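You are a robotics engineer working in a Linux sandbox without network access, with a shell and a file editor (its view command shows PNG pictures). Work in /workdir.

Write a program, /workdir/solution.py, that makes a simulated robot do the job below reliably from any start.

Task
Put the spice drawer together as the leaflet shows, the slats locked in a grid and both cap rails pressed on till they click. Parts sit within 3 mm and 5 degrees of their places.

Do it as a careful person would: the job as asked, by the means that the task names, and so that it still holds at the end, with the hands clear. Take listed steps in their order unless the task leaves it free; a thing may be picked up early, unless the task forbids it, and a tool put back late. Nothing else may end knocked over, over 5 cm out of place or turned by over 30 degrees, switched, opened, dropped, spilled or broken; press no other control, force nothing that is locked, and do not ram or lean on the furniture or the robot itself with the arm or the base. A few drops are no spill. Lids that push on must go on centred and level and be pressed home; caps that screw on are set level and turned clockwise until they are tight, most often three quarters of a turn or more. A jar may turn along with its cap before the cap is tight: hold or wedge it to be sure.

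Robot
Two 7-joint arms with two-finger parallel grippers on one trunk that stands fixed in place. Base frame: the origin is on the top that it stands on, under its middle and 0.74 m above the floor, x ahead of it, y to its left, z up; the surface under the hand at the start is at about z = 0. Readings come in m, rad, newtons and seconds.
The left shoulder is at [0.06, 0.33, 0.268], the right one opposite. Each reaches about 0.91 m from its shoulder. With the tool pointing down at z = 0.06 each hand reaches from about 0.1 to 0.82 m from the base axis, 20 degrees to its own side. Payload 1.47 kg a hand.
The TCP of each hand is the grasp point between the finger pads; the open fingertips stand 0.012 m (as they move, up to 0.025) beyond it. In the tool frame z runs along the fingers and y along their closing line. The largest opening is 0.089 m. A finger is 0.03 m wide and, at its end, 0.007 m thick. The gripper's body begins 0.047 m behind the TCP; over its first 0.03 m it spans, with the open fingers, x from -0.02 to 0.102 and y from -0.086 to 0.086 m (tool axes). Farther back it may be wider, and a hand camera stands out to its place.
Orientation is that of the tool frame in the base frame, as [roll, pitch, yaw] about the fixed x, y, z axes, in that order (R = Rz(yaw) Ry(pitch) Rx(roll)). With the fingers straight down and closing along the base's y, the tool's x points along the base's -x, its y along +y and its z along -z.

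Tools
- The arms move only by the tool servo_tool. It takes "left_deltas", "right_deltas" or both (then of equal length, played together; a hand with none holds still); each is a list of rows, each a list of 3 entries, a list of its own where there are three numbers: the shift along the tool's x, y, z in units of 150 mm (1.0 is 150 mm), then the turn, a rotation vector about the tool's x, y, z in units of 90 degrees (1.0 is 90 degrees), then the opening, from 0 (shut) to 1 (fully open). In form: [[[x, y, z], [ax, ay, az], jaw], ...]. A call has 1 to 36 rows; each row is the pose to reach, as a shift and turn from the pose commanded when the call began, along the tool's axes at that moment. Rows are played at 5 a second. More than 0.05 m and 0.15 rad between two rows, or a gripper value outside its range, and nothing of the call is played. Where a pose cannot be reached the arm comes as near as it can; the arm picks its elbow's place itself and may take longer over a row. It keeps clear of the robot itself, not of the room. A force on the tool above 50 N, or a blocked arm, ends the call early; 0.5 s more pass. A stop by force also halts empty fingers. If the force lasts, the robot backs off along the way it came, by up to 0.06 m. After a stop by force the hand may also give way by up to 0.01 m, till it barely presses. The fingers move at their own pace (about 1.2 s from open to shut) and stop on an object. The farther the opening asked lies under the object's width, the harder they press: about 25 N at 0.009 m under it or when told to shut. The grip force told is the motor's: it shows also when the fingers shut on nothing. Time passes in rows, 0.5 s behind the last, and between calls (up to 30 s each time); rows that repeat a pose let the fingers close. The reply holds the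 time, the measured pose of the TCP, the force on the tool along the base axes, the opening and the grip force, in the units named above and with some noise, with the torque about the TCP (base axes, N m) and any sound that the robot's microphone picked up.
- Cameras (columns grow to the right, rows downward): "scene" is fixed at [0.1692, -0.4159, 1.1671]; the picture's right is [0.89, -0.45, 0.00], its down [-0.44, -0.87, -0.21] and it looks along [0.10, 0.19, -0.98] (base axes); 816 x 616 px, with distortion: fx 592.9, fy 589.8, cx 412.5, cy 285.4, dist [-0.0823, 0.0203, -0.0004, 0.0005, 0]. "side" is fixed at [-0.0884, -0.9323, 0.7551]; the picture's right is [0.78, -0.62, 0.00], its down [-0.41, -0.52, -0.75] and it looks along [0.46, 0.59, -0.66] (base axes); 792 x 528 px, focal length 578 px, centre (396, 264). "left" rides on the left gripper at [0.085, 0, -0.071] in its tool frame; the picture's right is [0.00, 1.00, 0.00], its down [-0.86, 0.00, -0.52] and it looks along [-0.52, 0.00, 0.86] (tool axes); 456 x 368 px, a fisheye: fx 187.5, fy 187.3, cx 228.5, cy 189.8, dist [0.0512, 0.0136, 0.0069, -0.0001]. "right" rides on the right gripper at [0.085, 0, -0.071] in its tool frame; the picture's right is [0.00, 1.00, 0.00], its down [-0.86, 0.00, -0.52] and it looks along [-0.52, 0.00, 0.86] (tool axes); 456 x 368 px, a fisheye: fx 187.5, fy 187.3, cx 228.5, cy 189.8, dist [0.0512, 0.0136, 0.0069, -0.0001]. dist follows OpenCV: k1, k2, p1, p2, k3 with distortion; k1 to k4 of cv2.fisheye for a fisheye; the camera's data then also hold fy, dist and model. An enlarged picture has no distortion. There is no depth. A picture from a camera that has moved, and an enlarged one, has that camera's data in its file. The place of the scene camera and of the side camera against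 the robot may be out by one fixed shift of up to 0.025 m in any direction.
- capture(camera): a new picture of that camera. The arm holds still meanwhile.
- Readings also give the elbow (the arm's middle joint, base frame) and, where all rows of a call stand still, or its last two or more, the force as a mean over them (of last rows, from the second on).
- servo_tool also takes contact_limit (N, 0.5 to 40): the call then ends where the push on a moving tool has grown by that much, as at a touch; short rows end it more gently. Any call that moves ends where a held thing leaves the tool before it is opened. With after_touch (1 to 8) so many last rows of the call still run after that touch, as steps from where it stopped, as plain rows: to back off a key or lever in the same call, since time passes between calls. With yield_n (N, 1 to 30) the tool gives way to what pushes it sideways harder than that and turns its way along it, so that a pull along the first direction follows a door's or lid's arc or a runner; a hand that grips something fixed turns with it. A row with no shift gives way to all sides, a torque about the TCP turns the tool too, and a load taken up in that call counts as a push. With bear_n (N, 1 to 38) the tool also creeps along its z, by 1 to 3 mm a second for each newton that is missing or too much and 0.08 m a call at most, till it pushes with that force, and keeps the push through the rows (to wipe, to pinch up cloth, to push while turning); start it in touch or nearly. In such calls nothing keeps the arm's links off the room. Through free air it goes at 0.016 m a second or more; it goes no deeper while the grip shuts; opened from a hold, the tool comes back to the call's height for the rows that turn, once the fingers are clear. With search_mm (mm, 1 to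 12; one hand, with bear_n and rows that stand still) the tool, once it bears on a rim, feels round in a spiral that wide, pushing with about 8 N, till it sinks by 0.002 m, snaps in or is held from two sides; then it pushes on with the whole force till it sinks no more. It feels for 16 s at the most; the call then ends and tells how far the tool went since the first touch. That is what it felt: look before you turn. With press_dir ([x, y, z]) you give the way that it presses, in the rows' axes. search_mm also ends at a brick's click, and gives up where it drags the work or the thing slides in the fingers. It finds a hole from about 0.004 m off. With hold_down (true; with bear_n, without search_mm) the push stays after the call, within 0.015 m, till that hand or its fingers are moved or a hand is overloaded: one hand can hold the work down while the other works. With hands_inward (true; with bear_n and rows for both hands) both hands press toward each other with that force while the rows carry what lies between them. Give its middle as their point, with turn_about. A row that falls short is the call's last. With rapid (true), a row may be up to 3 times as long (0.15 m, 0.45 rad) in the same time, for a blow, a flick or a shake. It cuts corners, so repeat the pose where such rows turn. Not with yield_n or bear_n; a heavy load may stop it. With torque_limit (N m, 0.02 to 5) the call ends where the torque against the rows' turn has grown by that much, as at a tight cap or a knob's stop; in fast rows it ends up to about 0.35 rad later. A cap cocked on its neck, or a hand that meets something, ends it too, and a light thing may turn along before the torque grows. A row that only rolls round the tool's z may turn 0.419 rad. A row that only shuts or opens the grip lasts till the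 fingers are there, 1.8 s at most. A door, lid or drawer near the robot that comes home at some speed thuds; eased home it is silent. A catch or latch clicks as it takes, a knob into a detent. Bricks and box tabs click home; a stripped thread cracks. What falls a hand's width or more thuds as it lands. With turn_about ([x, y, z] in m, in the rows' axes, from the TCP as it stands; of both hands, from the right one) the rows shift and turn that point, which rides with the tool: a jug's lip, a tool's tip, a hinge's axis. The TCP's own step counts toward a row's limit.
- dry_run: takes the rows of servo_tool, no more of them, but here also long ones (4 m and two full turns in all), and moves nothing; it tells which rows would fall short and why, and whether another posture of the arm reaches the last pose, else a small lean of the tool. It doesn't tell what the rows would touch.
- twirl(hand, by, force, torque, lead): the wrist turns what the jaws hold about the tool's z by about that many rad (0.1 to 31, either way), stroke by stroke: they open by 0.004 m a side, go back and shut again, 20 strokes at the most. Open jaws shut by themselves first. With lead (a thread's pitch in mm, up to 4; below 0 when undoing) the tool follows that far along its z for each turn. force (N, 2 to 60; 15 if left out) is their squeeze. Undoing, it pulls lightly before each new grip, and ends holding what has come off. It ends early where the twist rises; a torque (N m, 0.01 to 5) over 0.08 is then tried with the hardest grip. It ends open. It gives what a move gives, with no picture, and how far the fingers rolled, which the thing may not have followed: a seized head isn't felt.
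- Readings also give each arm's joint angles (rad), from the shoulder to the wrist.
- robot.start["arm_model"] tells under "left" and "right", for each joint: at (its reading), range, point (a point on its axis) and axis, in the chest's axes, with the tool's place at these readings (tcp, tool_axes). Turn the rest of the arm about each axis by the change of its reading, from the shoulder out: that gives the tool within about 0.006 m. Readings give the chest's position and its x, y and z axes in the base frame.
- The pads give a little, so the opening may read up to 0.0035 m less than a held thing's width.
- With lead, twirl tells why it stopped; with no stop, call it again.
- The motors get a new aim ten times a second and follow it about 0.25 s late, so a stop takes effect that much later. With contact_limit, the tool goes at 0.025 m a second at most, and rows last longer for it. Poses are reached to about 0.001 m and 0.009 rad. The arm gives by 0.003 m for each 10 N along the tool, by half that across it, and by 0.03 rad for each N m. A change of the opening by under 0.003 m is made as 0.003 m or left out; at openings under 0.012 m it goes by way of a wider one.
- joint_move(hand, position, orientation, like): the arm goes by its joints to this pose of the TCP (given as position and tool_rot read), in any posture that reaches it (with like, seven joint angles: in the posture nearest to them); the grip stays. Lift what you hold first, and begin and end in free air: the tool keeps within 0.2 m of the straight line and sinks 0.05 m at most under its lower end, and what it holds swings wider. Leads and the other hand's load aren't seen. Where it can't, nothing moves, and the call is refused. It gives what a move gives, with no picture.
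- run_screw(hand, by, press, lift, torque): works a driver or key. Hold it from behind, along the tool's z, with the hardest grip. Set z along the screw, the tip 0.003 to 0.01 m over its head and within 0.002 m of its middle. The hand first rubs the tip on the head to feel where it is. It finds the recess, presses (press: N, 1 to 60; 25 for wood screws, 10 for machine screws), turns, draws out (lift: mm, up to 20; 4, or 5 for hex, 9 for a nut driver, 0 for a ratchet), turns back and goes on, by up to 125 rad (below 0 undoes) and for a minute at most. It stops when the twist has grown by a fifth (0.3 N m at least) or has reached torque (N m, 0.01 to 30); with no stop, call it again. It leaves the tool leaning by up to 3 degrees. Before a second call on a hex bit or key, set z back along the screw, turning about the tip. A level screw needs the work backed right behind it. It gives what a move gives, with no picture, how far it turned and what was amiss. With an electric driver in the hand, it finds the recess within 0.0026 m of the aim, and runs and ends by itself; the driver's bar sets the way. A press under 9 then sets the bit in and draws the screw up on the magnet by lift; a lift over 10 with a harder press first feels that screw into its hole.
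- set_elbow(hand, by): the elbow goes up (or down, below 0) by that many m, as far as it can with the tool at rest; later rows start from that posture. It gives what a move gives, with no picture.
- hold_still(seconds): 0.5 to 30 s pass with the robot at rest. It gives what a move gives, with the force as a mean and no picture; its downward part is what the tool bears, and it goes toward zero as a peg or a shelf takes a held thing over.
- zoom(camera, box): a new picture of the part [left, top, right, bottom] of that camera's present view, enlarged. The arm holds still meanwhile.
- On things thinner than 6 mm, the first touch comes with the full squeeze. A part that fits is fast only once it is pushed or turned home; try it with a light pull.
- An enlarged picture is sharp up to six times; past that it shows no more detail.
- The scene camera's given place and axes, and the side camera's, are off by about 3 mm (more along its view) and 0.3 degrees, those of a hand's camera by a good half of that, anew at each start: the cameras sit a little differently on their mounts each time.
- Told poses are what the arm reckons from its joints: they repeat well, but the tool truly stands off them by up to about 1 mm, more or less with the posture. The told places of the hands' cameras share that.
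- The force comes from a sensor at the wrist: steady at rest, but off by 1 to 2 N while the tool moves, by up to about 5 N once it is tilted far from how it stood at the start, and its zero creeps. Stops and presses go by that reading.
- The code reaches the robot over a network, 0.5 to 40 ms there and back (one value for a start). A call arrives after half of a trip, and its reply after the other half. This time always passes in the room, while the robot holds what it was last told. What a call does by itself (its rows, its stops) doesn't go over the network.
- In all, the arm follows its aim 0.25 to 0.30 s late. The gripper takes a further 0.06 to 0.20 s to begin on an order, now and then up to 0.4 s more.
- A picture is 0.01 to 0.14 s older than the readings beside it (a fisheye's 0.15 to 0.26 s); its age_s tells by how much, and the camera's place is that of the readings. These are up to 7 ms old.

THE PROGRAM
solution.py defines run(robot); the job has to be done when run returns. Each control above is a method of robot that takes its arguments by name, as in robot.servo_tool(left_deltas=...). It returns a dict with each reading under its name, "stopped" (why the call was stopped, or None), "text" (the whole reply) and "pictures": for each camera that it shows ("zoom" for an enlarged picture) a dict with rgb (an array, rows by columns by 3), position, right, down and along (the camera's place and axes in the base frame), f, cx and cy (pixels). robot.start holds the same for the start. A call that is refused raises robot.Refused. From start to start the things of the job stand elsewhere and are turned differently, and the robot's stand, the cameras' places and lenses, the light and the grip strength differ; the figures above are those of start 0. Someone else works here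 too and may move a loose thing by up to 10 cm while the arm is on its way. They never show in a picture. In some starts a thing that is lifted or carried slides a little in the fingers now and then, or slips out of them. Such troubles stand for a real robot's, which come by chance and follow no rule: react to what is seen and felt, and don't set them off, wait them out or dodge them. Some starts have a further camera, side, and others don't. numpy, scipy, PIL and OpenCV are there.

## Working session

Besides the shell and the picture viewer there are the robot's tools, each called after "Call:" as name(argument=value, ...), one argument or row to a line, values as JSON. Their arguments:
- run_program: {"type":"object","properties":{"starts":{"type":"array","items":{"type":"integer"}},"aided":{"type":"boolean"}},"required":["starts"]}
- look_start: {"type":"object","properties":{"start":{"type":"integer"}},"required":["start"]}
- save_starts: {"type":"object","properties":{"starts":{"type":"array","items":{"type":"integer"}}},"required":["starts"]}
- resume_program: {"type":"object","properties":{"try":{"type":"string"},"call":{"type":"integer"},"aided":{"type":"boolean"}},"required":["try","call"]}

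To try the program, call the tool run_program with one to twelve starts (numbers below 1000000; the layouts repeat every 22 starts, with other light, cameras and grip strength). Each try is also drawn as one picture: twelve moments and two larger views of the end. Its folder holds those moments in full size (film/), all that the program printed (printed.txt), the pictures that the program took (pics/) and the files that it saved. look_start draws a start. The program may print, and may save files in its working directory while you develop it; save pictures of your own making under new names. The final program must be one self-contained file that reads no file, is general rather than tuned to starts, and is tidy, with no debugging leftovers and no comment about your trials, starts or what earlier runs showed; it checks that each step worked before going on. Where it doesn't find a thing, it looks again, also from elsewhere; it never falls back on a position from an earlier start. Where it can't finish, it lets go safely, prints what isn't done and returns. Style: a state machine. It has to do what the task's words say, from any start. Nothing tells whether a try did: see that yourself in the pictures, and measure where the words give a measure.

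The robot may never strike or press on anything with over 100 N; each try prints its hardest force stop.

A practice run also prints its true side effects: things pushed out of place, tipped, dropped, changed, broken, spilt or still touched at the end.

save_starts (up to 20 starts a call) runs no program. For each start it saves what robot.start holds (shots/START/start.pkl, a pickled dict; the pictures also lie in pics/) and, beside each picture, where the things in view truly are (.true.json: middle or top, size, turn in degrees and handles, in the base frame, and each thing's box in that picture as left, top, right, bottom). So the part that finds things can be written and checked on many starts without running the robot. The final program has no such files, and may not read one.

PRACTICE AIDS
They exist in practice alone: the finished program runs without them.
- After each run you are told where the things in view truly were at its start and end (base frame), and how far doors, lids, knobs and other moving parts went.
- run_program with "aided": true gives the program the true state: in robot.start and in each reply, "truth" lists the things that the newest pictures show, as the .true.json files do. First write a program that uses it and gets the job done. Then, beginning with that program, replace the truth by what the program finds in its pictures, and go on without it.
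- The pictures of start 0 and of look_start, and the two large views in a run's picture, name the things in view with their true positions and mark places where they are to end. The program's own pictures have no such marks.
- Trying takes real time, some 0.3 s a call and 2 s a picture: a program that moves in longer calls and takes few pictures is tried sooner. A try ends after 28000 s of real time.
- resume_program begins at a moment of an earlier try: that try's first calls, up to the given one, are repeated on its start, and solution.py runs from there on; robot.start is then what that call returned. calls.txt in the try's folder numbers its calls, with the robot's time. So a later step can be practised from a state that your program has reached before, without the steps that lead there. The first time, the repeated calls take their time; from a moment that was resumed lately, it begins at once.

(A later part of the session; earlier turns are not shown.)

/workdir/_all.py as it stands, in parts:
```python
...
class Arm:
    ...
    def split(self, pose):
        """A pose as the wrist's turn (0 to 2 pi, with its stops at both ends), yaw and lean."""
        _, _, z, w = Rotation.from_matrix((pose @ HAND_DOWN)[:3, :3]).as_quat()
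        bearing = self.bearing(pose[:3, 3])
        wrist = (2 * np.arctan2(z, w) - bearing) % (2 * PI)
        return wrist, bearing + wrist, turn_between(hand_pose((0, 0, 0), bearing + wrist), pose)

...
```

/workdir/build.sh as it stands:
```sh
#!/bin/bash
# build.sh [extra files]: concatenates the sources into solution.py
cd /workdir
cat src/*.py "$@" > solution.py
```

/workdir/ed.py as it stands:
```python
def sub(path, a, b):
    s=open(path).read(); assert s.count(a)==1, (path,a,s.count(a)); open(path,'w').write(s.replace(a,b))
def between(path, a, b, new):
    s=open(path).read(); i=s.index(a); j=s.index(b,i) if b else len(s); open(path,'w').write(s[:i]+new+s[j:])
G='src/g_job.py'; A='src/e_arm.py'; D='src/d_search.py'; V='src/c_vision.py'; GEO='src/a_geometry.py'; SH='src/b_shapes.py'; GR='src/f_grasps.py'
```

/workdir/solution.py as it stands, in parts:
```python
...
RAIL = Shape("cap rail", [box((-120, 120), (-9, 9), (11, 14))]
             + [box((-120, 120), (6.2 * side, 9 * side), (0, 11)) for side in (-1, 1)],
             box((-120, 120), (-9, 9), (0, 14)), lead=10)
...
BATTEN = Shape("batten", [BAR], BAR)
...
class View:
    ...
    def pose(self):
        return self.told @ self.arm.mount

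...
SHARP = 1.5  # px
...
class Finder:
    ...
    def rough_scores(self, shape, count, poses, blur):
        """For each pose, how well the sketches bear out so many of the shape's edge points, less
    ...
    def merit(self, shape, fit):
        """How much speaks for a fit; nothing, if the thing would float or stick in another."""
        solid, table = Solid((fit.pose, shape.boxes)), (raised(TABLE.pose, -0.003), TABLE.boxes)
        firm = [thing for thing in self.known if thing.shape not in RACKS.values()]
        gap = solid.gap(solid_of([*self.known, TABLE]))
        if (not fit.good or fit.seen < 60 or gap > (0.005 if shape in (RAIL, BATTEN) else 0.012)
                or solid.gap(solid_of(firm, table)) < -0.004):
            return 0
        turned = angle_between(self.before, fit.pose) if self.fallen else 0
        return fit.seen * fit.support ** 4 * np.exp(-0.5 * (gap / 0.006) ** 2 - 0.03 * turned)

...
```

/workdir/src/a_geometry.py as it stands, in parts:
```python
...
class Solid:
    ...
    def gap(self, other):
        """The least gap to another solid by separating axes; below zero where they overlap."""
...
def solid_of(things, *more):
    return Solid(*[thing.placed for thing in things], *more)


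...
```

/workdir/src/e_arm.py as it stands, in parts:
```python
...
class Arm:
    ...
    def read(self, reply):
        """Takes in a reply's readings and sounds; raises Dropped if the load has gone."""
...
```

```bash
cd /workdir && python - <<'E'
from ed import *
sub(D,'''        if (not fit.good or fit.seen < 60 or gap > (0.005 if shape in (RAIL, BATTEN) else 0.012)
                or solid.gap(solid_of(firm, table)) < -0.004
                or fit.support < 0.7 and self.rough_scores(shape, 200, fit.pose[None], SHARP) < 0):
            return 0
''','''        weak = self.fallen and fit.support < 0.62
        if (not fit.good or fit.seen < 60 or gap > (0.005 if shape in (RAIL, BATTEN) else 0.012)
                or solid.gap(solid_of(firm, table)) < -0.004
                or weak and self.rough_scores(shape, 200, fit.pose[None], SHARP)[0] < 0):
            return 0
''')
E
awk 'length>100' src/*.py; ./build.sh; python -c "import ast;ast.parse(open('solution.py').read())"; cat src/a_geometry.py | head -60; cat src/e_arm.py src/f_grasps.py
```

```text
"""Assembles the spice drawer: back, front, three short slats, two long slats, two cap rails.

Things are found by fitting their edge models to the hands' pictures. Lengths are in metres
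unless a name or a docstring says mm; a pose is a 4 x 4 matrix in the base frame.
"""
import itertools
from collections import Counter
from contextlib import suppress
from enum import Enum, auto
from functools import cache, cached_property
from heapq import heappop, heappush
from typing import NamedTuple

import cv2
import numpy as np
from scipy.spatial.transform import Rotation

MM = 0.001
PI = np.pi


# ---------------------------------------------------------------- poses and boxes

def pose_of(position=(0, 0, 0), turn=(0, 0, 0)):
    """The pose at a position, turned by a rotation vector."""
    pose = np.eye(4)
    pose[:3, :3] = Rotation.from_rotvec(turn).as_matrix()
    pose[:3, 3] = position
    return pose


def rolled(angle):
    return pose_of(turn=(angle, 0, 0))


def inverse(pose):
    return np.linalg.inv(pose)


def apply(pose, points):
    return np.asarray(points, float) @ pose[:3, :3].T + pose[:3, 3]


def transport(pose):
    """How a small shift and turn in a pose's own axes read in the axes that it is given in."""
    turn = pose[:3, :3]
    return np.block([[turn, np.cross(pose[:3, 3], turn.T).T], [np.zeros((3, 3)), turn]])


def step_between(a, b):
    """The shift and the turn, in a's axes, that take pose a to pose b."""
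    return np.concatenate([(inverse(a) @ b)[:3, 3], turn_between(a, b)])


def raised(pose, height):
    return pose_of((0, 0, height)) @ pose


def turn_between(a, b):
    """The rotation vector, in a's axes, that turns pose a into pose b."""


# ---------------------------------------------------------------- the arms

HAND_DOWN = np.diag([-1.0, 1.0, -1.0, 1.0])
WRIST_OFFSET = (0.076, 0.247)  # from the TCP to the wrist's middle: aside and back
NEAREST = 0.185  # how near the hand may come to its shoulder, seen from above
FOLDED, FULL_STRETCH = 0.14, 0.638  # from the shoulder to the wrist: elbow nearly shut, and open
ROW_TURN = 0.13
CLEARANCE = 0.028  # what a move through the air keeps off things
GIVE, TWIST_GIVE = 0.3 * MM, 0.03  # how far the arm gives for each N and N m


class Dropped(Exception):
    """The held part has left the fingers."""


class Blocked(Exception):
    """A move through free air has ended before its goal."""


def hand_pose(position, yaw):
    """The tool pointing down; at yaw 0 its camera is on the side of the base's -x."""
    return pose_of(position, (0, 0, yaw)) @ HAND_DOWN


def backed(pose, length):
    """A tool's pose drawn back along its fingers."""
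    return pose @ pose_of((0, 0, -length))


def line(start, goal, step):
    """A straight path, without its start, in steps that fit into the robot's rows."""
    rows = max(distance(start, goal) / step, angle_between(start, goal) / ROW_TURN, 1)
    count = int(np.ceil(rows))
    return [blend(start, goal, (k + 1) / count) for k in range(count)]


class Arm:
    """One arm: its last readings, the pose it was last sent to (aim), its load and its camera."""

    def __init__(self, robot, name):
        self.robot, self.name = robot, name
        self.shoulder = np.array(robot.start["arm_model"][name]["point"][0][:2])
        self.height = robot.start["chest position"][2]
        self.side = np.sign(self.shoulder[1])
        self.mount, self.held, self.hold, self.clicks = np.eye(4), None, None, 0
        self.read(robot.start)
        self.aim, self.opening = self.pose, FULL_OPENING

    @property
    def hand(self):
        return Obstacle(self.pose, hand_boxes(self.width))

    @property
    def foot(self):
        return Obstacle(pose_of((*self.shoulder, 0)), PILLAR)

    @property
    def upper_arm(self):
        bearing = self.bearing(self.pose[:3, 3])
        return Obstacle(pose_of((*self.shoulder, 0), (0, 0, bearing)), UPPER_ARM)

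    @property
    def home(self):
        return hand_pose((0.28, self.shoulder[1] + 0.23 * self.side, 0.33), PI)

    def read(self, reply):
        """Takes in a reply's readings and sounds; raises Dropped if the load has gone."""
        self.pose = pose_of(reply[self.name + "_position"])
        self.pose[:3, :3] = Rotation.from_euler("xyz", reply[self.name + "_tool_rot"]).as_matrix()
        self.width = reply[self.name + "_grip_width"]
        self.load = np.r_[reply[self.name + "_contact_force"], reply[self.name + "_torque"]]
        self.stopped = reply.get("stopped") or ""
        heard = " ".join(text for text in reply.get("text", "").splitlines()
                         if text.startswith("heard"))
        self.clicks += ("snap" in heard) - ("pop" in heard)
        if self.held:
            self.held.pose = self.pose @ self.hold
            if self.width < 3 * MM or "left the tool" in self.stopped:
                self.held, self.aim = None, self.pose if self.stopped else self.aim
                raise Dropped

    def rows(self, path):
        """A path as the robot's rows; their turns run on past half a revolution."""
        rows, last = [], np.zeros(3)
        for pose in path:
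            shift, turn = step_between(self.aim, pose).reshape(2, 3)
            last = min((turn + 2 * PI * k * unit(turn) for k in (0, -1, 1)),
                       key=lambda vector: np.linalg.norm(vector - last))
            rows.append([(shift / 0.15).tolist(), (last / (PI / 2)).tolist(),
                         float(self.opening / FULL_OPENING)])
        return {self.name + "_deltas": rows}

    def play(self, path, **options):
        """Goes through the poses of a path; tells whether the tool got to its end."""
        for first in range(0, len(path), 36):
            piece, start = path[first:first + 36], self.aim
            try:
                reply = self.robot.servo_tool(**self.rows(piece), **options)
            except self.robot.Refused:
                return False
            self.aim = piece[-1]
            self.read(reply)
            if "on the row's line" in reply["text"]:
                self.aim = min(line(start, piece[-1], 0.2 * MM),
                               key=lambda pose: distance(pose, self.pose))
                return False
            allowed = 0.008 + 0.0004 * np.linalg.norm(self.load[:3])
            if (self.stopped or angle_between(self.pose, self.aim) > 0.06
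                    or distance(self.pose, self.aim) > allowed):
                self.aim = self.pose
                return False
        return True

    def go(self, path):
        """Goes through free air; raises Blocked if the tool does not get to the path's end."""
        path = [self.aim] + [self.drawn_in(pose) for pose in path + path[-1:] * 2]
        steps = [step for start, goal in zip(path, path[1:]) for step in line(start, goal, 0.045)]
        if not self.play(steps):
            raise Blocked

    def glide(self, goal, step=0.025):
        self.go(line(self.aim, goal, step))

    def feel(self, goal, force):
        """Goes slowly towards a goal; tells whether it met something on the way."""
        return not self.play(line(self.aim, goal, 0.004) + [goal] * 2, contact_limit=force)

    def grip(self, opening):
        self.opening = opening
        self.play([self.aim])
        self.play([self.aim] * 3)

    def take(self, thing, hold):
        self.held, self.hold = thing, hold
        thing.pose = self.pose @ hold

    def let_go(self, opening):
        self.held = None
        self.grip(min(opening, FULL_OPENING))

    def eased(self, load):
        """The aim, shifted level and turned about the upright as far as a load bends the arm."""
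        shift = GIVE * np.where(np.abs(load[:2]) > 1, np.clip(load[:2], -6, 6), 0)
        return self.shifted(shift, TWIST_GIVE * load[5] * (abs(load[5]) > 0.08))

    def steered(self, goal, points):
        """The aim, corrected so that points that ride with the tool come over their goals."""
        miss = (apply(goal, points) - apply(self.pose, points)).mean(axis=0)
        twist = (self.pose[:3, :3] @ turn_between(self.pose, goal))[2]
        return self.shifted(0.7 * miss[:2], 0.5 * twist)

    def shifted(self, shift, twist):
        place = self.aim[:3, 3]
        return pose_of(place + (*shift, 0), (0, 0, twist)) @ pose_of(-place) @ self.aim

    def bearing(self, position):
        offset = position[:2] - self.shoulder
        return np.arctan2(offset[1], offset[0])

    def split(self, pose):
        """A pose as the wrist's turn (0 to 2 pi, with its stops at both ends), yaw and lean."""
        _, _, z, w = Rotation.from_matrix((pose @ HAND_DOWN)[:3, :3]).as_quat()
        bearing = self.bearing(pose[:3, 3])
        wrist = (2 * np.arctan2(z, w) - bearing) % (2 * PI)
        return wrist, bearing + wrist, turn_between(hand_pose((0, 0, 0), bearing + wrist), pose)

    def slack(self, pose):
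        """How much farther the arm could stretch at a pose."""
        x, y, z = apply(inverse(pose), (*self.shoulder, self.height))
        return FULL_STRETCH - np.hypot(np.hypot(x, y) - WRIST_OFFSET[0], z + WRIST_OFFSET[1])

    def drawn_in(self, pose):
        """A pose, drawn in as far as the arm's length and the workspace's far side ask."""
        for _ in range(3):
            shift = unit(pose[:2, 3] - self.shoulder) * min(self.slack(pose), 0)
            pose = pose_of((*shift, 0)) @ pose
        return pose_of((min(FARTHEST - self.body(pose).farthest, 0), 0, 0)) @ pose

    def may_reach(self, pose, wrist_margin=0.3):
        """Whether a pose is within the arm's and the wrist's range, and off the other shoulder."""
        tool, camera, wrist = apply(pose, [(0, 0, 0), (0.11, 0, -0.1), (0, 0, -0.2)])[:, :2]
        other = self.shoulder * (1, -1)
        return (np.linalg.norm(wrist - self.shoulder) > NEAREST and self.slack(pose) > 0.005
                and np.linalg.norm(tool - other) > 0.2 and np.linalg.norm(camera - other) > 0.148
                and abs(self.split(pose)[0] - PI) < PI - wrist_margin)

    def at_ease(self, pose):
        """Whether a pose is in reach with the wrist and the elbow well off their stops."""
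        return self.may_reach(pose) and self.slack(pose) < FULL_STRETCH - FOLDED

    def kept_in_reach(self, pose):
        """The nearest pose that is in reach, and well away from both shoulders."""
        for shoulder in (self.shoulder, self.shoulder * (1, -1)):
            offset = pose[:2, 3] - shoulder
            shift = unit(offset) * max(NEAREST + 0.05 - np.linalg.norm(offset), 0)
            pose = pose_of((*shift, 0)) @ pose
        return self.drawn_in(pose)

    def polar(self, pose):
        """A pose as its radius and bearing from the shoulder, its height, yaw and lean."""
        _, yaw, lean = self.split(pose)
        radius = np.linalg.norm(pose[:2, 3] - self.shoulder)
        return np.array([radius, self.bearing(pose[:3, 3]), pose[2, 3], yaw, *lean])

    def sweep(self, start, goal, step=0.033):
        """A path that swings round the shoulder and turns the way the wrist allows."""
        first, last, path = self.polar(start), self.polar(goal), []
        change = last - first
        length = np.linalg.norm(change[:3] * (1, max(first[0], last[0]), 1))
        turn = abs(change[3]) + np.linalg.norm(change[4:])
        count = int(np.ceil(max(length / step, turn / ROW_TURN, 1)))
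        for radius, bearing, z, yaw, *lean in np.linspace(first, last, count + 1)[1:]:
            x, y = self.shoulder + radius * np.array([np.cos(bearing), np.sin(bearing)])
            path.append(hand_pose((x, y, z), yaw) @ pose_of(turn=lean))
        return path

    def body(self, pose):
        """The hand and its load, with the tool at a pose."""
        load = [(pose @ self.hold, self.held.shape.boxes)] if self.held else []
        return Solid((pose, hand_boxes(max(self.opening, self.width))), *load)

    def gaps(self, path, solid):
        """How far, up to the clearance that is wanted, the hand and its load keep off a solid."""
        return np.array([min(CLEARANCE, self.body(pose).gap(solid)) for pose in path])

    def can_reach(self, poses):
        """Whether the arm can go through these poses in turn, by a dry run."""
        path = [step for start, goal in zip([self.aim] + poses, poses)
                for step in self.sweep(start, goal)[::-6][::-1]]
        try:
            return "every row is in reach" in self.robot.dry_run(**self.rows(path[-36:]))["text"]
        except self.robot.Refused:
            return False

    def straighten(self):
        """Brings the elbow back over the line from the shoulder to the tool."""
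        bearing, wrist = self.bearing(self.aim[:3, 3]), self.split(self.aim)[0]
        like = np.array([-self.side * bearing, -0.4, 0, 2.2, 0, 1.2, self.side * (wrist - PI)])
        try:
            self.read(self.robot.joint_move(
                hand=self.name, position=self.aim[:3, 3].tolist(), like=like.tolist(),
                orientation=Rotation.from_matrix(self.aim[:3, :3]).as_euler("xyz").tolist()))
        except self.robot.Refused:
            return
        if self.stopped:
            self.aim = self.pose

    def raise_elbow(self):
        """Brings the elbow as high as it goes, away from the trunk, with the tool at rest."""
        with suppress(self.robot.Refused):
            self.read(self.robot.set_elbow(hand=self.name, by=0.2))

    def look(self, points, margin=0.012):
        """An enlarged picture that holds the points, as far as the camera sees them."""
        local = apply(inverse(self.pose @ CAMERA), points)
        off_axis = np.arctan2(np.linalg.norm(local[:, :2], axis=1), local[:, 2])
        lens = self.robot.start["pictures"][self.name]
        radius = off_axis * np.polyval([*lens["dist"][::-1], 1], np.minimum(off_axis, 1.2) ** 2)
        pixels = (lens["cx"], lens["cy"]) + lens["f"] * radius[:, None] * unit(local[:, :2])
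        size = np.array(lens["rgb"].shape[1::-1])
        pixels = np.clip(pixels, (0.14 * size[0], 0), (0.86 * size[0], 0.8 * size[1]))
        pad = lens["f"] * margin / np.linalg.norm(local, axis=1).min()
        low, high = pixels.min(axis=0) - pad, pixels.max(axis=0) + pad
        half = np.clip((high - low) / 2, 38, size / 2)
        middle = np.clip((low + high) / 2, half, size - half)
        window = np.concatenate([middle - half, middle + half]).astype(int)
        reply = self.robot.zoom(camera=self.name, box=window.tolist())
        return View(reply["pictures"]["zoom"], self)


# ---------------------------------------------------------------- grasps

STAND_OFF = 0.06  # a hand's distance from a part while it takes a last look
SLANTS = 0.15 * np.arange(-4, 5)
BITES = np.array([26, 19, 14, 11.5, 8, 4.7]) * MM  # how far the fingertips reach over a part


class Grasp(NamedTuple):
    """The tool's pose in a part's axes, and the fingers' distance when they meet it and before.

    quarter counts right angles round the part's length from the grasp that comes from its top;
    along is the distance from its middle. A part that is pinched at a slant swings into line as
    it is lifted: in_line is the grasp that it has then.
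    """
    pose: np.ndarray
    width: float
    opening: float
    quarter: int
    along: float
    cost: float
    in_line: "Grasp | None" = None

    @property
    def lifted(self):
        return self.in_line or self

    def clears(self, pose, solid):
        """Whether the hand keeps off a solid, on its way in and shut, with the part at a pose."""
        tool, hand = pose @ self.pose, hand_boxes(self.opening)
        return (all(Solid((backed(tool, way), hand)).gap(solid) > 2 * MM
                    for way in np.linspace(2 * MM, STAND_OFF, 4))
                and Solid((tool, hand_boxes(self.width))).gap(solid) > 0.7 * MM)


def jaws_on(width, height, bite, slant, yaw):
    """The tool's pose, from the middle of a bar's top, and the width that its fingers take in
    when they reach by bite past both edges of that top."""
    drop = width * abs(np.sin(slant))
    skew = min(height, (bite + drop) / np.cos(slant)) * np.sin(slant)
    span = width * np.cos(slant) + abs(skew)
    return rolled(slant) @ hand_pose((0, -skew / 2, tip_reach(span) - bite - drop / 2), yaw), span


@cache
def grasps_of(shape, quarter, slant=0.0):
    """The grasps of a shape from one side, or at a slant to it, the best first."""
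    turn, solid, grasps = rolled(quarter * PI / 2), Solid((np.eye(4), shape.boxes)), []
    pitch, penalty = (0.01, 10 + 8 * abs(slant)) if slant else (0.005, 0)
    for handle in shape.handles:
        low, high = np.sort(apply(inverse(turn), handle), axis=0)
        _, width, height = high - low
        swings = slant and width < 2 * height
        if abs(slant) > 0.35 and not swings:
            continue
        count = (high[0] - 4 * MM) // pitch * (high[0] > 0.02)
        bites = [bite for bite in (BITES[2:] if slant else BITES) if bite < height + 0.008]
        places, bites = np.arange(-count, count + 1) * pitch, bites[:3 if slant else 5]
        for yaw, along, (shallow, bite) in itertools.product((0, PI), places, enumerate(bites)):
            top = turn @ pose_of((along, (low[1] + high[1]) / 2, high[2]))
            pose, span = jaws_on(width, height, bite, slant, yaw)
            if (span + 6 * MM > FULL_OPENING
                    or Solid((top @ pose, hand_boxes(span + 4 * MM))).gap(solid) < 1.5 * MM):
                continue
            off = (abs(abs(along) - shape.aside) / 2 if quarter
                   else abs(along * np.cos(yaw) + shape.lead))
            cost = off / 0.02 + 0.6 * shallow + penalty
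            straight = top @ jaws_on(width, height, bite, 0, yaw)[0]
            in_line = Grasp(straight, width, width + 0.012, quarter, along, 0) if swings else None
            grasps += [Grasp(top @ pose, span, min(span + spare * MM, FULL_OPENING), quarter, along,
                             cost + 0.5 * narrow, in_line)
                       for narrow, spare in enumerate((24, 12, 6))]
    return sorted(grasps, key=lambda grasp: grasp.cost)
```

```bash
cd /workdir && ./lg.sh runs/052_start19 1 45 200 2>/dev/null | head -70 || true; cat lg.sh
```

```text
#!/bin/bash
# lg.sh RUN FROM TO : the log without the fits of searches
grep -n "" runs/$1/log.txt | sed -n "$2,$3p" | grep -v "fit leaflet\|fit frame\|misfit" | awk '/SEARCH|IDENTIFY/{s=1;print;next} /^[0-9]*:[A-Z]/{s=0} !s' | cut -c1-${4:-190}
```

Call:
run_program(
  starts=[51,52,53,54,55,56,57,58],
)

```text
start 51: the program ran to its end; ended at 760 s after 409 calls; force stops 0; side effects: none; picture: runs/053_start51/film.png
truly, at the start (base frame, m): drawer back panel middle [0.33, 0.025, 0.04], turned -180.0 degrees; spice drawer front middle [0.33, -0.499, 0.055], turned 0.0 degrees; short divider slat middle [0.33, 0.078, 0.032], turned 0.0 degrees; short divider slat middle [0.33, 0.126, 0.032], turned 0.0 degrees; short divider slat middle [0.33, 0.174, 0.032], turned 0.0 degrees; long divider slat middle [0.33, -0.385, 0.032], turned 0.0 degrees; long divider slat middle [0.33, -0.433, 0.032], turned 0.0 degrees; cap rail middle [0.245, 0.27, 0.007], turned 85.0 degrees; cap rail middle [0.261, -0.637, 0.007], turned 87.0 degrees; drawer frame middle [0.315, -0.18, 0.046], turned -90.0 degrees; drawer leaflet middle [0.591, -0.107, 0.133], turned -88.0 degrees
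truly, at the end (base frame, m): drawer back panel middle [0.42, -0.18, 0.043], turned 90.0 degrees; spice drawer front middle [0.189, -0.18, 0.058], turned -90.0 degrees; short divider slat middle [0.315, -0.247, 0.035], turned 0.0 degrees; short divider slat middle [0.315, -0.18, 0.035], turned 0.0 degrees; short divider slat middle [0.315, -0.113, 0.035], turned 0.0 degrees; long divider slat middle [0.348, -0.18, 0.035], turned 90.0 degrees; long divider slat middle [0.282, -0.179, 0.035], turned 90.0 degrees; cap rail middle [0.315, -0.042, 0.086], turned 90.0 degrees; cap rail middle [0.315, -0.318, 0.086], turned 90.0 degrees
The drawer is assembled.

start 52: the program ran to its end; ended at 893 s after 466 calls; force stops 0; side effects: none; picture: runs/053_start52/film.png
truly, at the start (base frame, m): drawer back panel middle [0.33, 0.025, 0.04], turned -180.0 degrees; spice drawer front middle [0.33, -0.499, 0.055], turned 0.0 degrees; short divider slat middle [0.33, 0.078, 0.032], turned 0.0 degrees; short divider slat middle [0.33, 0.126, 0.032], turned 0.0 degrees; short divider slat middle [0.33, 0.174, 0.032], turned 0.0 degrees; long divider slat middle [0.33, -0.385, 0.032], turned 0.0 degrees; long divider slat middle [0.33, -0.433, 0.032], turned 0.0 degrees; cap rail middle [0.35, 0.315, 0.007], turned 91.0 degrees; cap rail middle [0.337, -0.668, 0.007], turned -59.0 degrees; drawer leaflet middle [0.586, -0.13, 0.133], turned -91.0 degrees; drawer frame middle [0.315, -0.18, 0.046], turned -90.0 degrees
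truly, at the end (base frame, m): drawer back panel middle [0.42, -0.181, 0.043], turned 90.0 degrees; spice drawer front middle [0.189, -0.179, 0.058], turned -90.0 degrees; short divider slat middle [0.315, -0.247, 0.035], turned 0.0 degrees; short divider slat middle [0.315, -0.18, 0.035], turned 0.0 degrees; short divider slat middle [0.315, -0.113, 0.035], turned 0.0 degrees; long divider slat middle [0.349, -0.179, 0.035], turned 90.0 degrees; long divider slat middle [0.281, -0.18, 0.035], turned 90.0 degrees; cap rail middle [0.315, -0.042, 0.086], turned 90.0 degrees; cap rail middle [0.315, -0.318, 0.086], turned -90.0 degrees
The drawer is assembled.

start 53: the program ran to its end; ended at 751 s after 416 calls; force stops 0; side effects: none; picture: runs/053_start53/film.png
truly, at the start (base frame, m): drawer back panel middle [0.33, 0.025, 0.04], turned 180.0 degrees; spice drawer front middle [0.33, -0.499, 0.055], turned 0.0 degrees; short divider slat middle [0.33, 0.078, 0.032], turned 0.0 degrees; short divider slat middle [0.33, 0.126, 0.032], turned 0.0 degrees; short divider slat middle [0.33, 0.174, 0.032], turned 0.0 degrees; long divider slat middle [0.33, -0.385, 0.032], turned 0.0 degrees; long divider slat middle [0.33, -0.433, 0.032], turned 0.0 degrees; cap rail middle [0.33, 0.326, 0.007], turned -109.0 degrees; cap rail middle [0.255, -0.63, 0.007], turned -98.0 degrees; drawer frame middle [0.315, -0.18, 0.046], turned -90.0 degrees; drawer leaflet middle [0.59, -0.069, 0.133], turned -88.0 degrees
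truly, at the end (base frame, m): drawer back panel middle [0.419, -0.181, 0.043], turned 90.0 degrees; spice drawer front middle [0.188, -0.179, 0.058], turned -90.0 degrees; short divider slat middle [0.315, -0.248, 0.035], turned 0.0 degrees; short divider slat middle [0.315, -0.181, 0.035], turned 0.0 degrees; short divider slat middle [0.315, -0.114, 0.035], turned 0.0 degrees; long divider slat middle [0.349, -0.181, 0.035], turned 90.0 degrees; long divider slat middle [0.281, -0.181, 0.035], turned 90.0 degrees; cap rail middle [0.315, -0.042, 0.086], turned -90.0 degrees; cap rail middle [0.315, -0.318, 0.086], turned -90.0 degrees
The drawer is assembled.

start 54: the program ran to its end; ended at 773 s after 421 calls; force stops 0; side effects: none; picture: runs/053_start54/film.png
truly, at the start (base frame, m): drawer back panel middle [0.33, 0.025, 0.04], turned -180.0 degrees; spice drawer front middle [0.33, -0.499, 0.055], turned 0.0 degrees; short divider slat middle [0.33, 0.078, 0.032], turned 0.0 degrees; short divider slat middle [0.33, 0.126, 0.032], turned 0.0 degrees; short divider slat middle [0.33, 0.174, 0.032], turned 0.0 degrees; long divider slat middle [0.33, -0.385, 0.032], turned 0.0 degrees; long divider slat middle [0.33, -0.433, 0.032], turned 0.0 degrees; cap rail middle [0.38, 0.284, 0.007], turned -85.0 degrees; cap rail middle [0.3, -0.673, 0.007], turned 38.0 degrees; drawer leaflet middle [0.606, -0.055, 0.133], turned -94.0 degrees; drawer frame middle [0.315, -0.18, 0.046], turned -90.0 degrees
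truly, at the end (base frame, m): drawer back panel middle [0.419, -0.179, 0.043], turned 90.0 degrees; spice drawer front middle [0.189, -0.18, 0.058], turned -90.0 degrees; short divider slat middle [0.315, -0.247, 0.035], turned 0.0 degrees; short divider slat middle [0.315, -0.18, 0.035], turned 0.0 degrees; short divider slat middle [0.315, -0.113, 0.035], turned 0.0 degrees; long divider slat middle [0.348, -0.18, 0.035], turned 90.0 degrees; long divider slat middle [0.282, -0.179, 0.035], turned 90.0 degrees; cap rail middle [0.315, -0.042, 0.086], turned -90.0 degrees; cap rail middle [0.315, -0.318, 0.086], turned 90.0 degrees
The drawer is assembled.

start 55: the program ran to its end; ended at 1201 s after 619 calls; force stops 0; side effects: none; picture: runs/053_start55/film.png
truly, at the start (base frame, m): drawer back panel middle [0.33, 0.025, 0.04], turned -180.0 degrees; spice drawer front middle [0.33, -0.499, 0.055], turned 0.0 degrees; short divider slat middle [0.33, 0.078, 0.032], turned 0.0 degrees; short divider slat middle [0.33, 0.126, 0.032], turned 0.0 degrees; short divider slat middle [0.33, 0.174, 0.032], turned 0.0 degrees; long divider slat middle [0.33, -0.385, 0.032], turned 0.0 degrees; long divider slat middle [0.33, -0.433, 0.032], turned 0.0 degrees; cap rail middle [0.386, 0.306, 0.007], turned 57.0 degrees; cap rail middle [0.326, -0.658, 0.007], turned -112.0 degrees; drawer frame middle [0.315, -0.18, 0.046], turned -90.0 degrees; drawer leaflet middle [0.596, -0.234, 0.133], turned -88.0 degrees
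truly, at the end (base frame, m): drawer back panel middle [0.419, -0.181, 0.043], turned 90.0 degrees; spice drawer front middle [0.188, -0.18, 0.058], turned -90.0 degrees; short divider slat middle [0.315, -0.247, 0.035], turned 0.0 degrees; short divider slat middle [0.315, -0.18, 0.035], turned 0.0 degrees; short divider slat middle [0.315, -0.113, 0.035], turned 0.0 degrees; long divider slat middle [0.349, -0.18, 0.035], turned 90.0 degrees; long divider slat middle [0.282, -0.18, 0.035], turned 90.0 degrees; cap rail middle [0.315, -0.042, 0.086], turned 90.0 degrees; cap rail middle [0.314, -0.318, 0.086], turned -90.0 degrees
The drawer is assembled.

start 56: the program ran to its end; ended at 777 s after 415 calls; force stops 0; side effects: none; picture: runs/053_start56/film.png
truly, at the start (base frame, m): drawer back panel middle [0.33, 0.025, 0.04], turned 180.0 degrees; spice drawer front middle [0.33, -0.499, 0.055], turned 0.0 degrees; short divider slat middle [0.33, 0.078, 0.032], turned 0.0 degrees; short divider slat middle [0.33, 0.126, 0.032], turned 0.0 degrees; short divider slat middle [0.33, 0.174, 0.032], turned 0.0 degrees; long divider slat middle [0.33, -0.385, 0.032], turned 0.0 degrees; long divider slat middle [0.33, -0.433, 0.032], turned 0.0 degrees; cap rail middle [0.336, 0.303, 0.007], turned -57.0 degrees; cap rail middle [0.265, -0.621, 0.007], turned -102.0 degrees; drawer leaflet middle [0.592, -0.159, 0.133], turned -90.0 degrees; drawer frame middle [0.315, -0.18, 0.046], turned -90.0 degrees
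truly, at the end (base frame, m): drawer back panel middle [0.419, -0.18, 0.043], turned 90.0 degrees; spice drawer front middle [0.189, -0.179, 0.058], turned -90.0 degrees; short divider slat middle [0.315, -0.247, 0.035], turned 0.0 degrees; short divider slat middle [0.315, -0.18, 0.035], turned 0.0 degrees; short divider slat middle [0.315, -0.113, 0.035], turned 0.0 degrees; long divider slat middle [0.349, -0.18, 0.035], turned 90.0 degrees; long divider slat middle [0.281, -0.18, 0.035], turned 90.0 degrees; cap rail middle [0.315, -0.042, 0.086], turned -90.0 degrees; cap rail middle [0.315, -0.318, 0.086], turned -90.0 degrees
The drawer is assembled.

start 57: the program ran to its end; ended at 928 s after 490 calls; force stops 0; side effects: none; picture: runs/053_start57/film.png
truly, at the start (base frame, m): drawer back panel middle [0.33, 0.025, 0.04], turned -180.0 degrees; spice drawer front middle [0.33, -0.499, 0.055], turned 0.0 degrees; short divider slat middle [0.33, 0.078, 0.032], turned 0.0 degrees; short divider slat middle [0.33, 0.126, 0.032], turned 0.0 degrees; short divider slat middle [0.33, 0.174, 0.032], turned 0.0 degrees; long divider slat middle [0.33, -0.385, 0.032], turned 0.0 degrees; long divider slat middle [0.33, -0.433, 0.032], turned 0.0 degrees; cap rail middle [0.35, 0.251, 0.007], turned -95.0 degrees; cap rail middle [0.385, -0.622, 0.007], turned -83.0 degrees; drawer leaflet middle [0.599, -0.097, 0.133], turned -84.0 degrees; drawer frame middle [0.315, -0.18, 0.046], turned -90.0 degrees
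truly, at the end (base frame, m): drawer back panel middle [0.419, -0.18, 0.043], turned 90.0 degrees; spice drawer front middle [0.189, -0.18, 0.058], turned -90.0 degrees; short divider slat middle [0.315, -0.247, 0.035], turned 0.0 degrees; short divider slat middle [0.315, -0.18, 0.035], turned 0.0 degrees; short divider slat middle [0.315, -0.113, 0.035], turned 0.0 degrees; long divider slat middle [0.349, -0.18, 0.035], turned 90.0 degrees; long divider slat middle [0.281, -0.18, 0.035], turned 90.0 degrees; cap rail middle [0.315, -0.042, 0.086], turned -90.0 degrees; cap rail middle [0.315, -0.318, 0.086], turned -90.0 degrees
The drawer is assembled.

start 58: the program ran to its end; ended at 834 s after 432 calls; force stops 0; side effects: none; picture: runs/053_start58/film.png
truly, at the start (base frame, m): drawer back panel middle [0.33, 0.025, 0.04], turned 180.0 degrees; spice drawer front middle [0.33, -0.499, 0.055], turned 0.0 degrees; short divider slat middle [0.33, 0.078, 0.032], turned 0.0 degrees; short divider slat middle [0.33, 0.126, 0.032], turned 0.0 degrees; short divider slat middle [0.33, 0.174, 0.032], turned 0.0 degrees; long divider slat middle [0.33, -0.385, 0.032], turned 0.0 degrees; long divider slat middle [0.33, -0.433, 0.032], turned 0.0 degrees; cap rail middle [0.293, 0.28, 0.007], turned 91.0 degrees; cap rail middle [0.362, -0.676, 0.007], turned 88.0 degrees; drawer leaflet middle [0.602, -0.094, 0.133], turned -88.0 degrees; drawer frame middle [0.315, -0.18, 0.046], turned -90.0 degrees
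truly, at the end (base frame, m): drawer back panel middle [0.419, -0.18, 0.043], turned 90.0 degrees; spice drawer front middle [0.188, -0.18, 0.058], turned -90.0 degrees; short divider slat middle [0.315, -0.247, 0.035], turned 0.0 degrees; short divider slat middle [0.315, -0.18, 0.035], turned 0.0 degrees; short divider slat middle [0.315, -0.113, 0.035], turned 0.0 degrees; long divider slat middle [0.348, -0.181, 0.035], turned 90.0 degrees; long divider slat middle [0.281, -0.18, 0.035], turned 90.0 degrees; cap rail middle [0.315, -0.042, 0.086], turned 90.0 degrees; cap rail middle [0.315, -0.318, 0.086], turned 90.0 degrees
The drawer is assembled.
```

```bash
cd /workdir && cp solution.py final_053.py && cp -r src src_bak10 && ls runs/053_start55 && head -20 runs/053_start55/calls.txt && wc -l runs/053_start55/calls.txt && ls runs/053_start55/pics | wc -l
```

```text
calls.txt
film
film.png
pics
printed.txt
solution.py
1 7.2 s servo_tool
2 8.1 s joint_move
3 15.4 s servo_tool
4 16.8 s joint_move
5 21.2 s servo_tool
6 21.2 s zoom
7 24.5 s servo_tool
8 24.5 s zoom
9 27.8 s servo_tool
10 27.8 s zoom
11 30.8 s servo_tool
12 30.9 s zoom
13 34.1 s servo_tool
14 34.1 s zoom
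15 37.4 s servo_tool
16 37.4 s zoom
17 40.6 s servo_tool
18 40.7 s zoom
19 48.7 s servo_tool
20 49.4 s servo_tool
619 runs/053_start55/calls.txt
224
```

View /workdir/runs/053_start55/film.png

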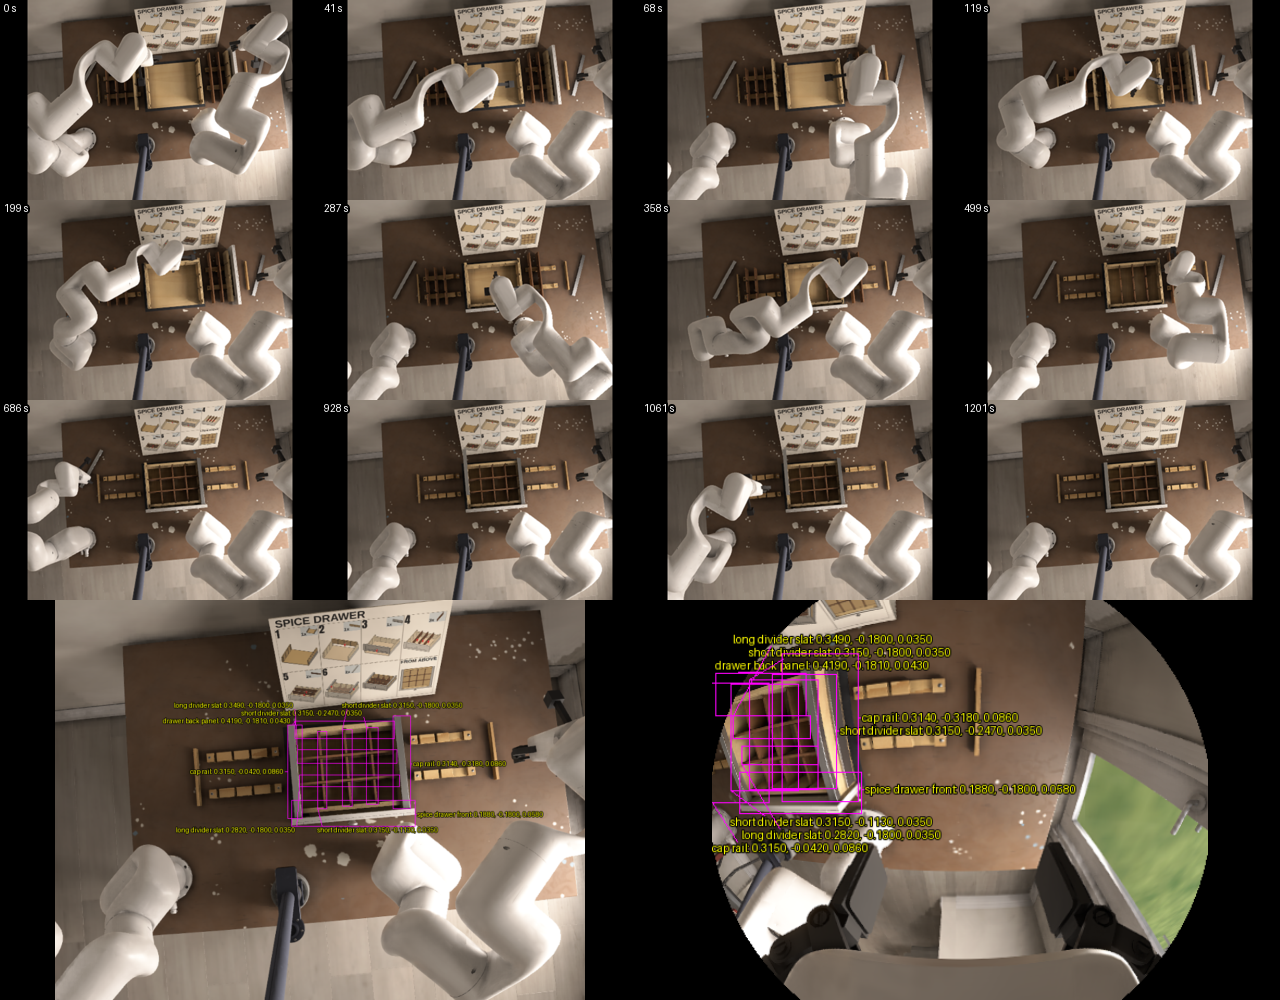

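```bash
cd /workdir && cat > seq.py <<'E'
import sys,glob
code={'servo_tool':'.','zoom':'Z','joint_move':'j','dry_run':'d','set_elbow':'e'}
for run in sorted(sum((glob.glob(f'runs/{p}*') for p in sys.argv[1:]),[])):
    rows=[l.split() for l in open(run+'/calls.txt')]
    s=''.join(code.get(r[3],'?') for r in rows)
    import re
    rings=[(m.start(),rows[m.start()][1],m.group(0).count('Z')) for m in re.finditer(r'(?:\.{1,2}Z){7,}',s)]
    print(run,len(rows),'aligns',s.count('e'),'look series (call,time,n):',rings)
E
python seq.py 053_; ls runs/053_start55/film
```

```text
runs/053_start51 409 aligns 9 look series (call,time,n): [(4, '20.9', 7), (21, '54.4', 11)]
runs/053_start52 465 aligns 10 look series (call,time,n): [(4, '20.7', 7), (21, '53.7', 11), (189, '398.3', 7)]
runs/053_start53 416 aligns 10 look series (call,time,n): [(4, '21.0', 7), (21, '53.8', 11)]
runs/053_start54 421 aligns 11 look series (call,time,n): [(4, '20.5', 7), (21, '53.7', 11)]
runs/053_start55 619 aligns 10 look series (call,time,n): [(4, '21.2', 7), (21, '54.7', 11), (488, '865.6', 7), (513, '945.0', 7), (533, '1006.9', 7), (553, '1066.1', 7)]
runs/053_start56 415 aligns 10 look series (call,time,n): [(4, '20.9', 7), (21, '54.5', 11)]
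runs/053_start57 489 aligns 10 look series (call,time,n): [(4, '20.9', 7), (21, '53.7', 11), (338, '625.1', 7), (368, '695.2', 7)]
runs/053_start58 432 aligns 11 look series (call,time,n): [(4, '21.2', 7), (21, '54.5', 11), (82, '213.3', 7)]
00_0s.png
01_41s.png
02_68s.png
03_119s.png
04_199s.png
05_287s.png
06_358s.png
07_499s.png
08_686s.png
09_928s.png
10_1061s.png
11_1201s.png
```

```bash
cd /workdir && ls runs/053_start55/pics | tail -100 | grep png | tr '\n' ' '; sed -n 395,600p runs/053_start55/calls.txt | awk '{c=substr($4,1,1); if($4=="zoom") printf "Z%s(%s) ",$1,$2; else if($4=="servo_tool") printf "."; else printf c}'
```

```text
371_zoom.png 372_zoom.png 401_zoom.png 403_zoom.png 409_zoom.png 419_zoom.png 420_zoom.png 476_zoom.png 478_zoom.png 522_zoom.png 524_zoom.png 531_zoom.png 539_zoom.png 541_zoom.png 543_zoom.png 545_zoom.png 547_zoom.png 549_zoom.png 551_zoom.png 557_zoom.png 565_zoom.png 567_zoom.png 569_zoom.png 571_zoom.png 573_zoom.png 575_zoom.png 577_zoom.png 586_zoom.png 588_zoom.png 590_zoom.png 592_zoom.png 594_zoom.png 596_zoom.png 598_zoom.png 607_zoom.png 609_zoom.png 611_zoom.png 613_zoom.png 615_zoom.png 617_zoom.png 619_zoom.png 625_zoom.png 634_zoom.png 635_zoom.png 658_zoom.png 660_zoom.png 663_zoom.png 666_zoom.png 668_zoom.png 670_zoom.png ...................................Z430(773.1) .Z432(775.9) ..........................................Z475(836.6) .Z477(839.5) ..jd.Z483(858.4) .......Z491(869.9) .Z493(873.4) .Z495(876.8) .Z497(880.3) .Z499(883.8) .Z501(887.3) .Z503(890.7) .jd.Z508(937.5) .......Z516(949.9) .Z518(953.3) .Z520(956.8) .Z522(960.2) .Z524(963.7) .Z526(967.2) .Z528(970.7) .......Z536(1009.0) .Z538(1012.4) .Z540(1015.9) .Z542(1019.4) .Z544(1022.9) .Z546(1026.3) .Z548(1029.8) .......Z556(1068.1) .Z558(1071.5) .Z560(1075.0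) .Z562(1078.4) .Z564(1081.9) .Z566(1085.3) .Z568(1088.8) .jd.Z573(1119.9) .......sZ582(1133.4) Z583(1133.5) .................
```

```bash
cd /workdir && python - <<'E'
from PIL import Image
import glob
fs=['runs/053_start55/film/'+n for n in ('07_499s.png','08_686s.png','09_928s.png','10_1061s.png')]
ims=[Image.open(f).convert('RGB') for f in fs]; w,h=ims[0].size
o=Image.new('RGB',(2*w,2*h))
for k,i in enumerate(ims): o.paste(i,((k%2)*w,(k//2)*h))
o.save('v/a.png'); print(o.size)
fs=sorted(glob.glob('runs/053_start55/pics/*_zoom.png'))
fs=[f for f in fs if int(f.split('/')[-1][:3])>=401]
o=Image.new('RGB',(8*230,6*190))
from PIL import ImageDraw
for k,f in enumerate(fs[:48]):
    i=Image.open(f).convert('RGB'); i.thumbnail((230,190)); ImageDraw.Draw(i).text((3,3),f.split('/')[-1][:3],fill=(255,255,0)); o.paste(i,((k%8)*230,(k//8)*190))
o.save('v/b.png')
E
sed -n 300,600p runs/053_start55/calls.txt | awk '{c=substr($4,1,1); if($4=="zoom") printf "Z%s(%s) ",$1,$2; else if($4=="servo_tool") printf "."; else printf c}'
```

```text
(1280, 800)
..............Z314(596.8) .Z316(599.7) jd.Z320(610.9) .......sZ329(627.6) Z330(627.7) ...........................Z358(665.2) .Z360(668.1) j.jd.Z366(682.1) .......sZ375(698.7) Z376(698.8) .....................................................Z430(773.1) .Z432(775.9) ..........................................Z475(836.6) .Z477(839.5) ..jd.Z483(858.4) .......Z491(869.9) .Z493(873.4) .Z495(876.8) .Z497(880.3) .Z499(883.8) .Z501(887.3) .Z503(890.7) .jd.Z508(937.5) .......Z516(949.9) .Z518(953.3) .Z520(956.8) .Z522(960.2) .Z524(963.7) .Z526(967.2) .Z528(970.7) .......Z536(1009.0) .Z538(1012.4) .Z540(1015.9) .Z542(1019.4) .Z544(1022.9) .Z546(1026.3) .Z548(1029.8) .......Z556(1068.1) .Z558(1071.5) .Z560(1075.0) .Z562(1078.4) .Z564(1081.9) .Z566(1085.3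) .Z568(1088.8) .jd.Z573(1119.9) .......sZ582(1133.4) Z583(1133.5) .................
```

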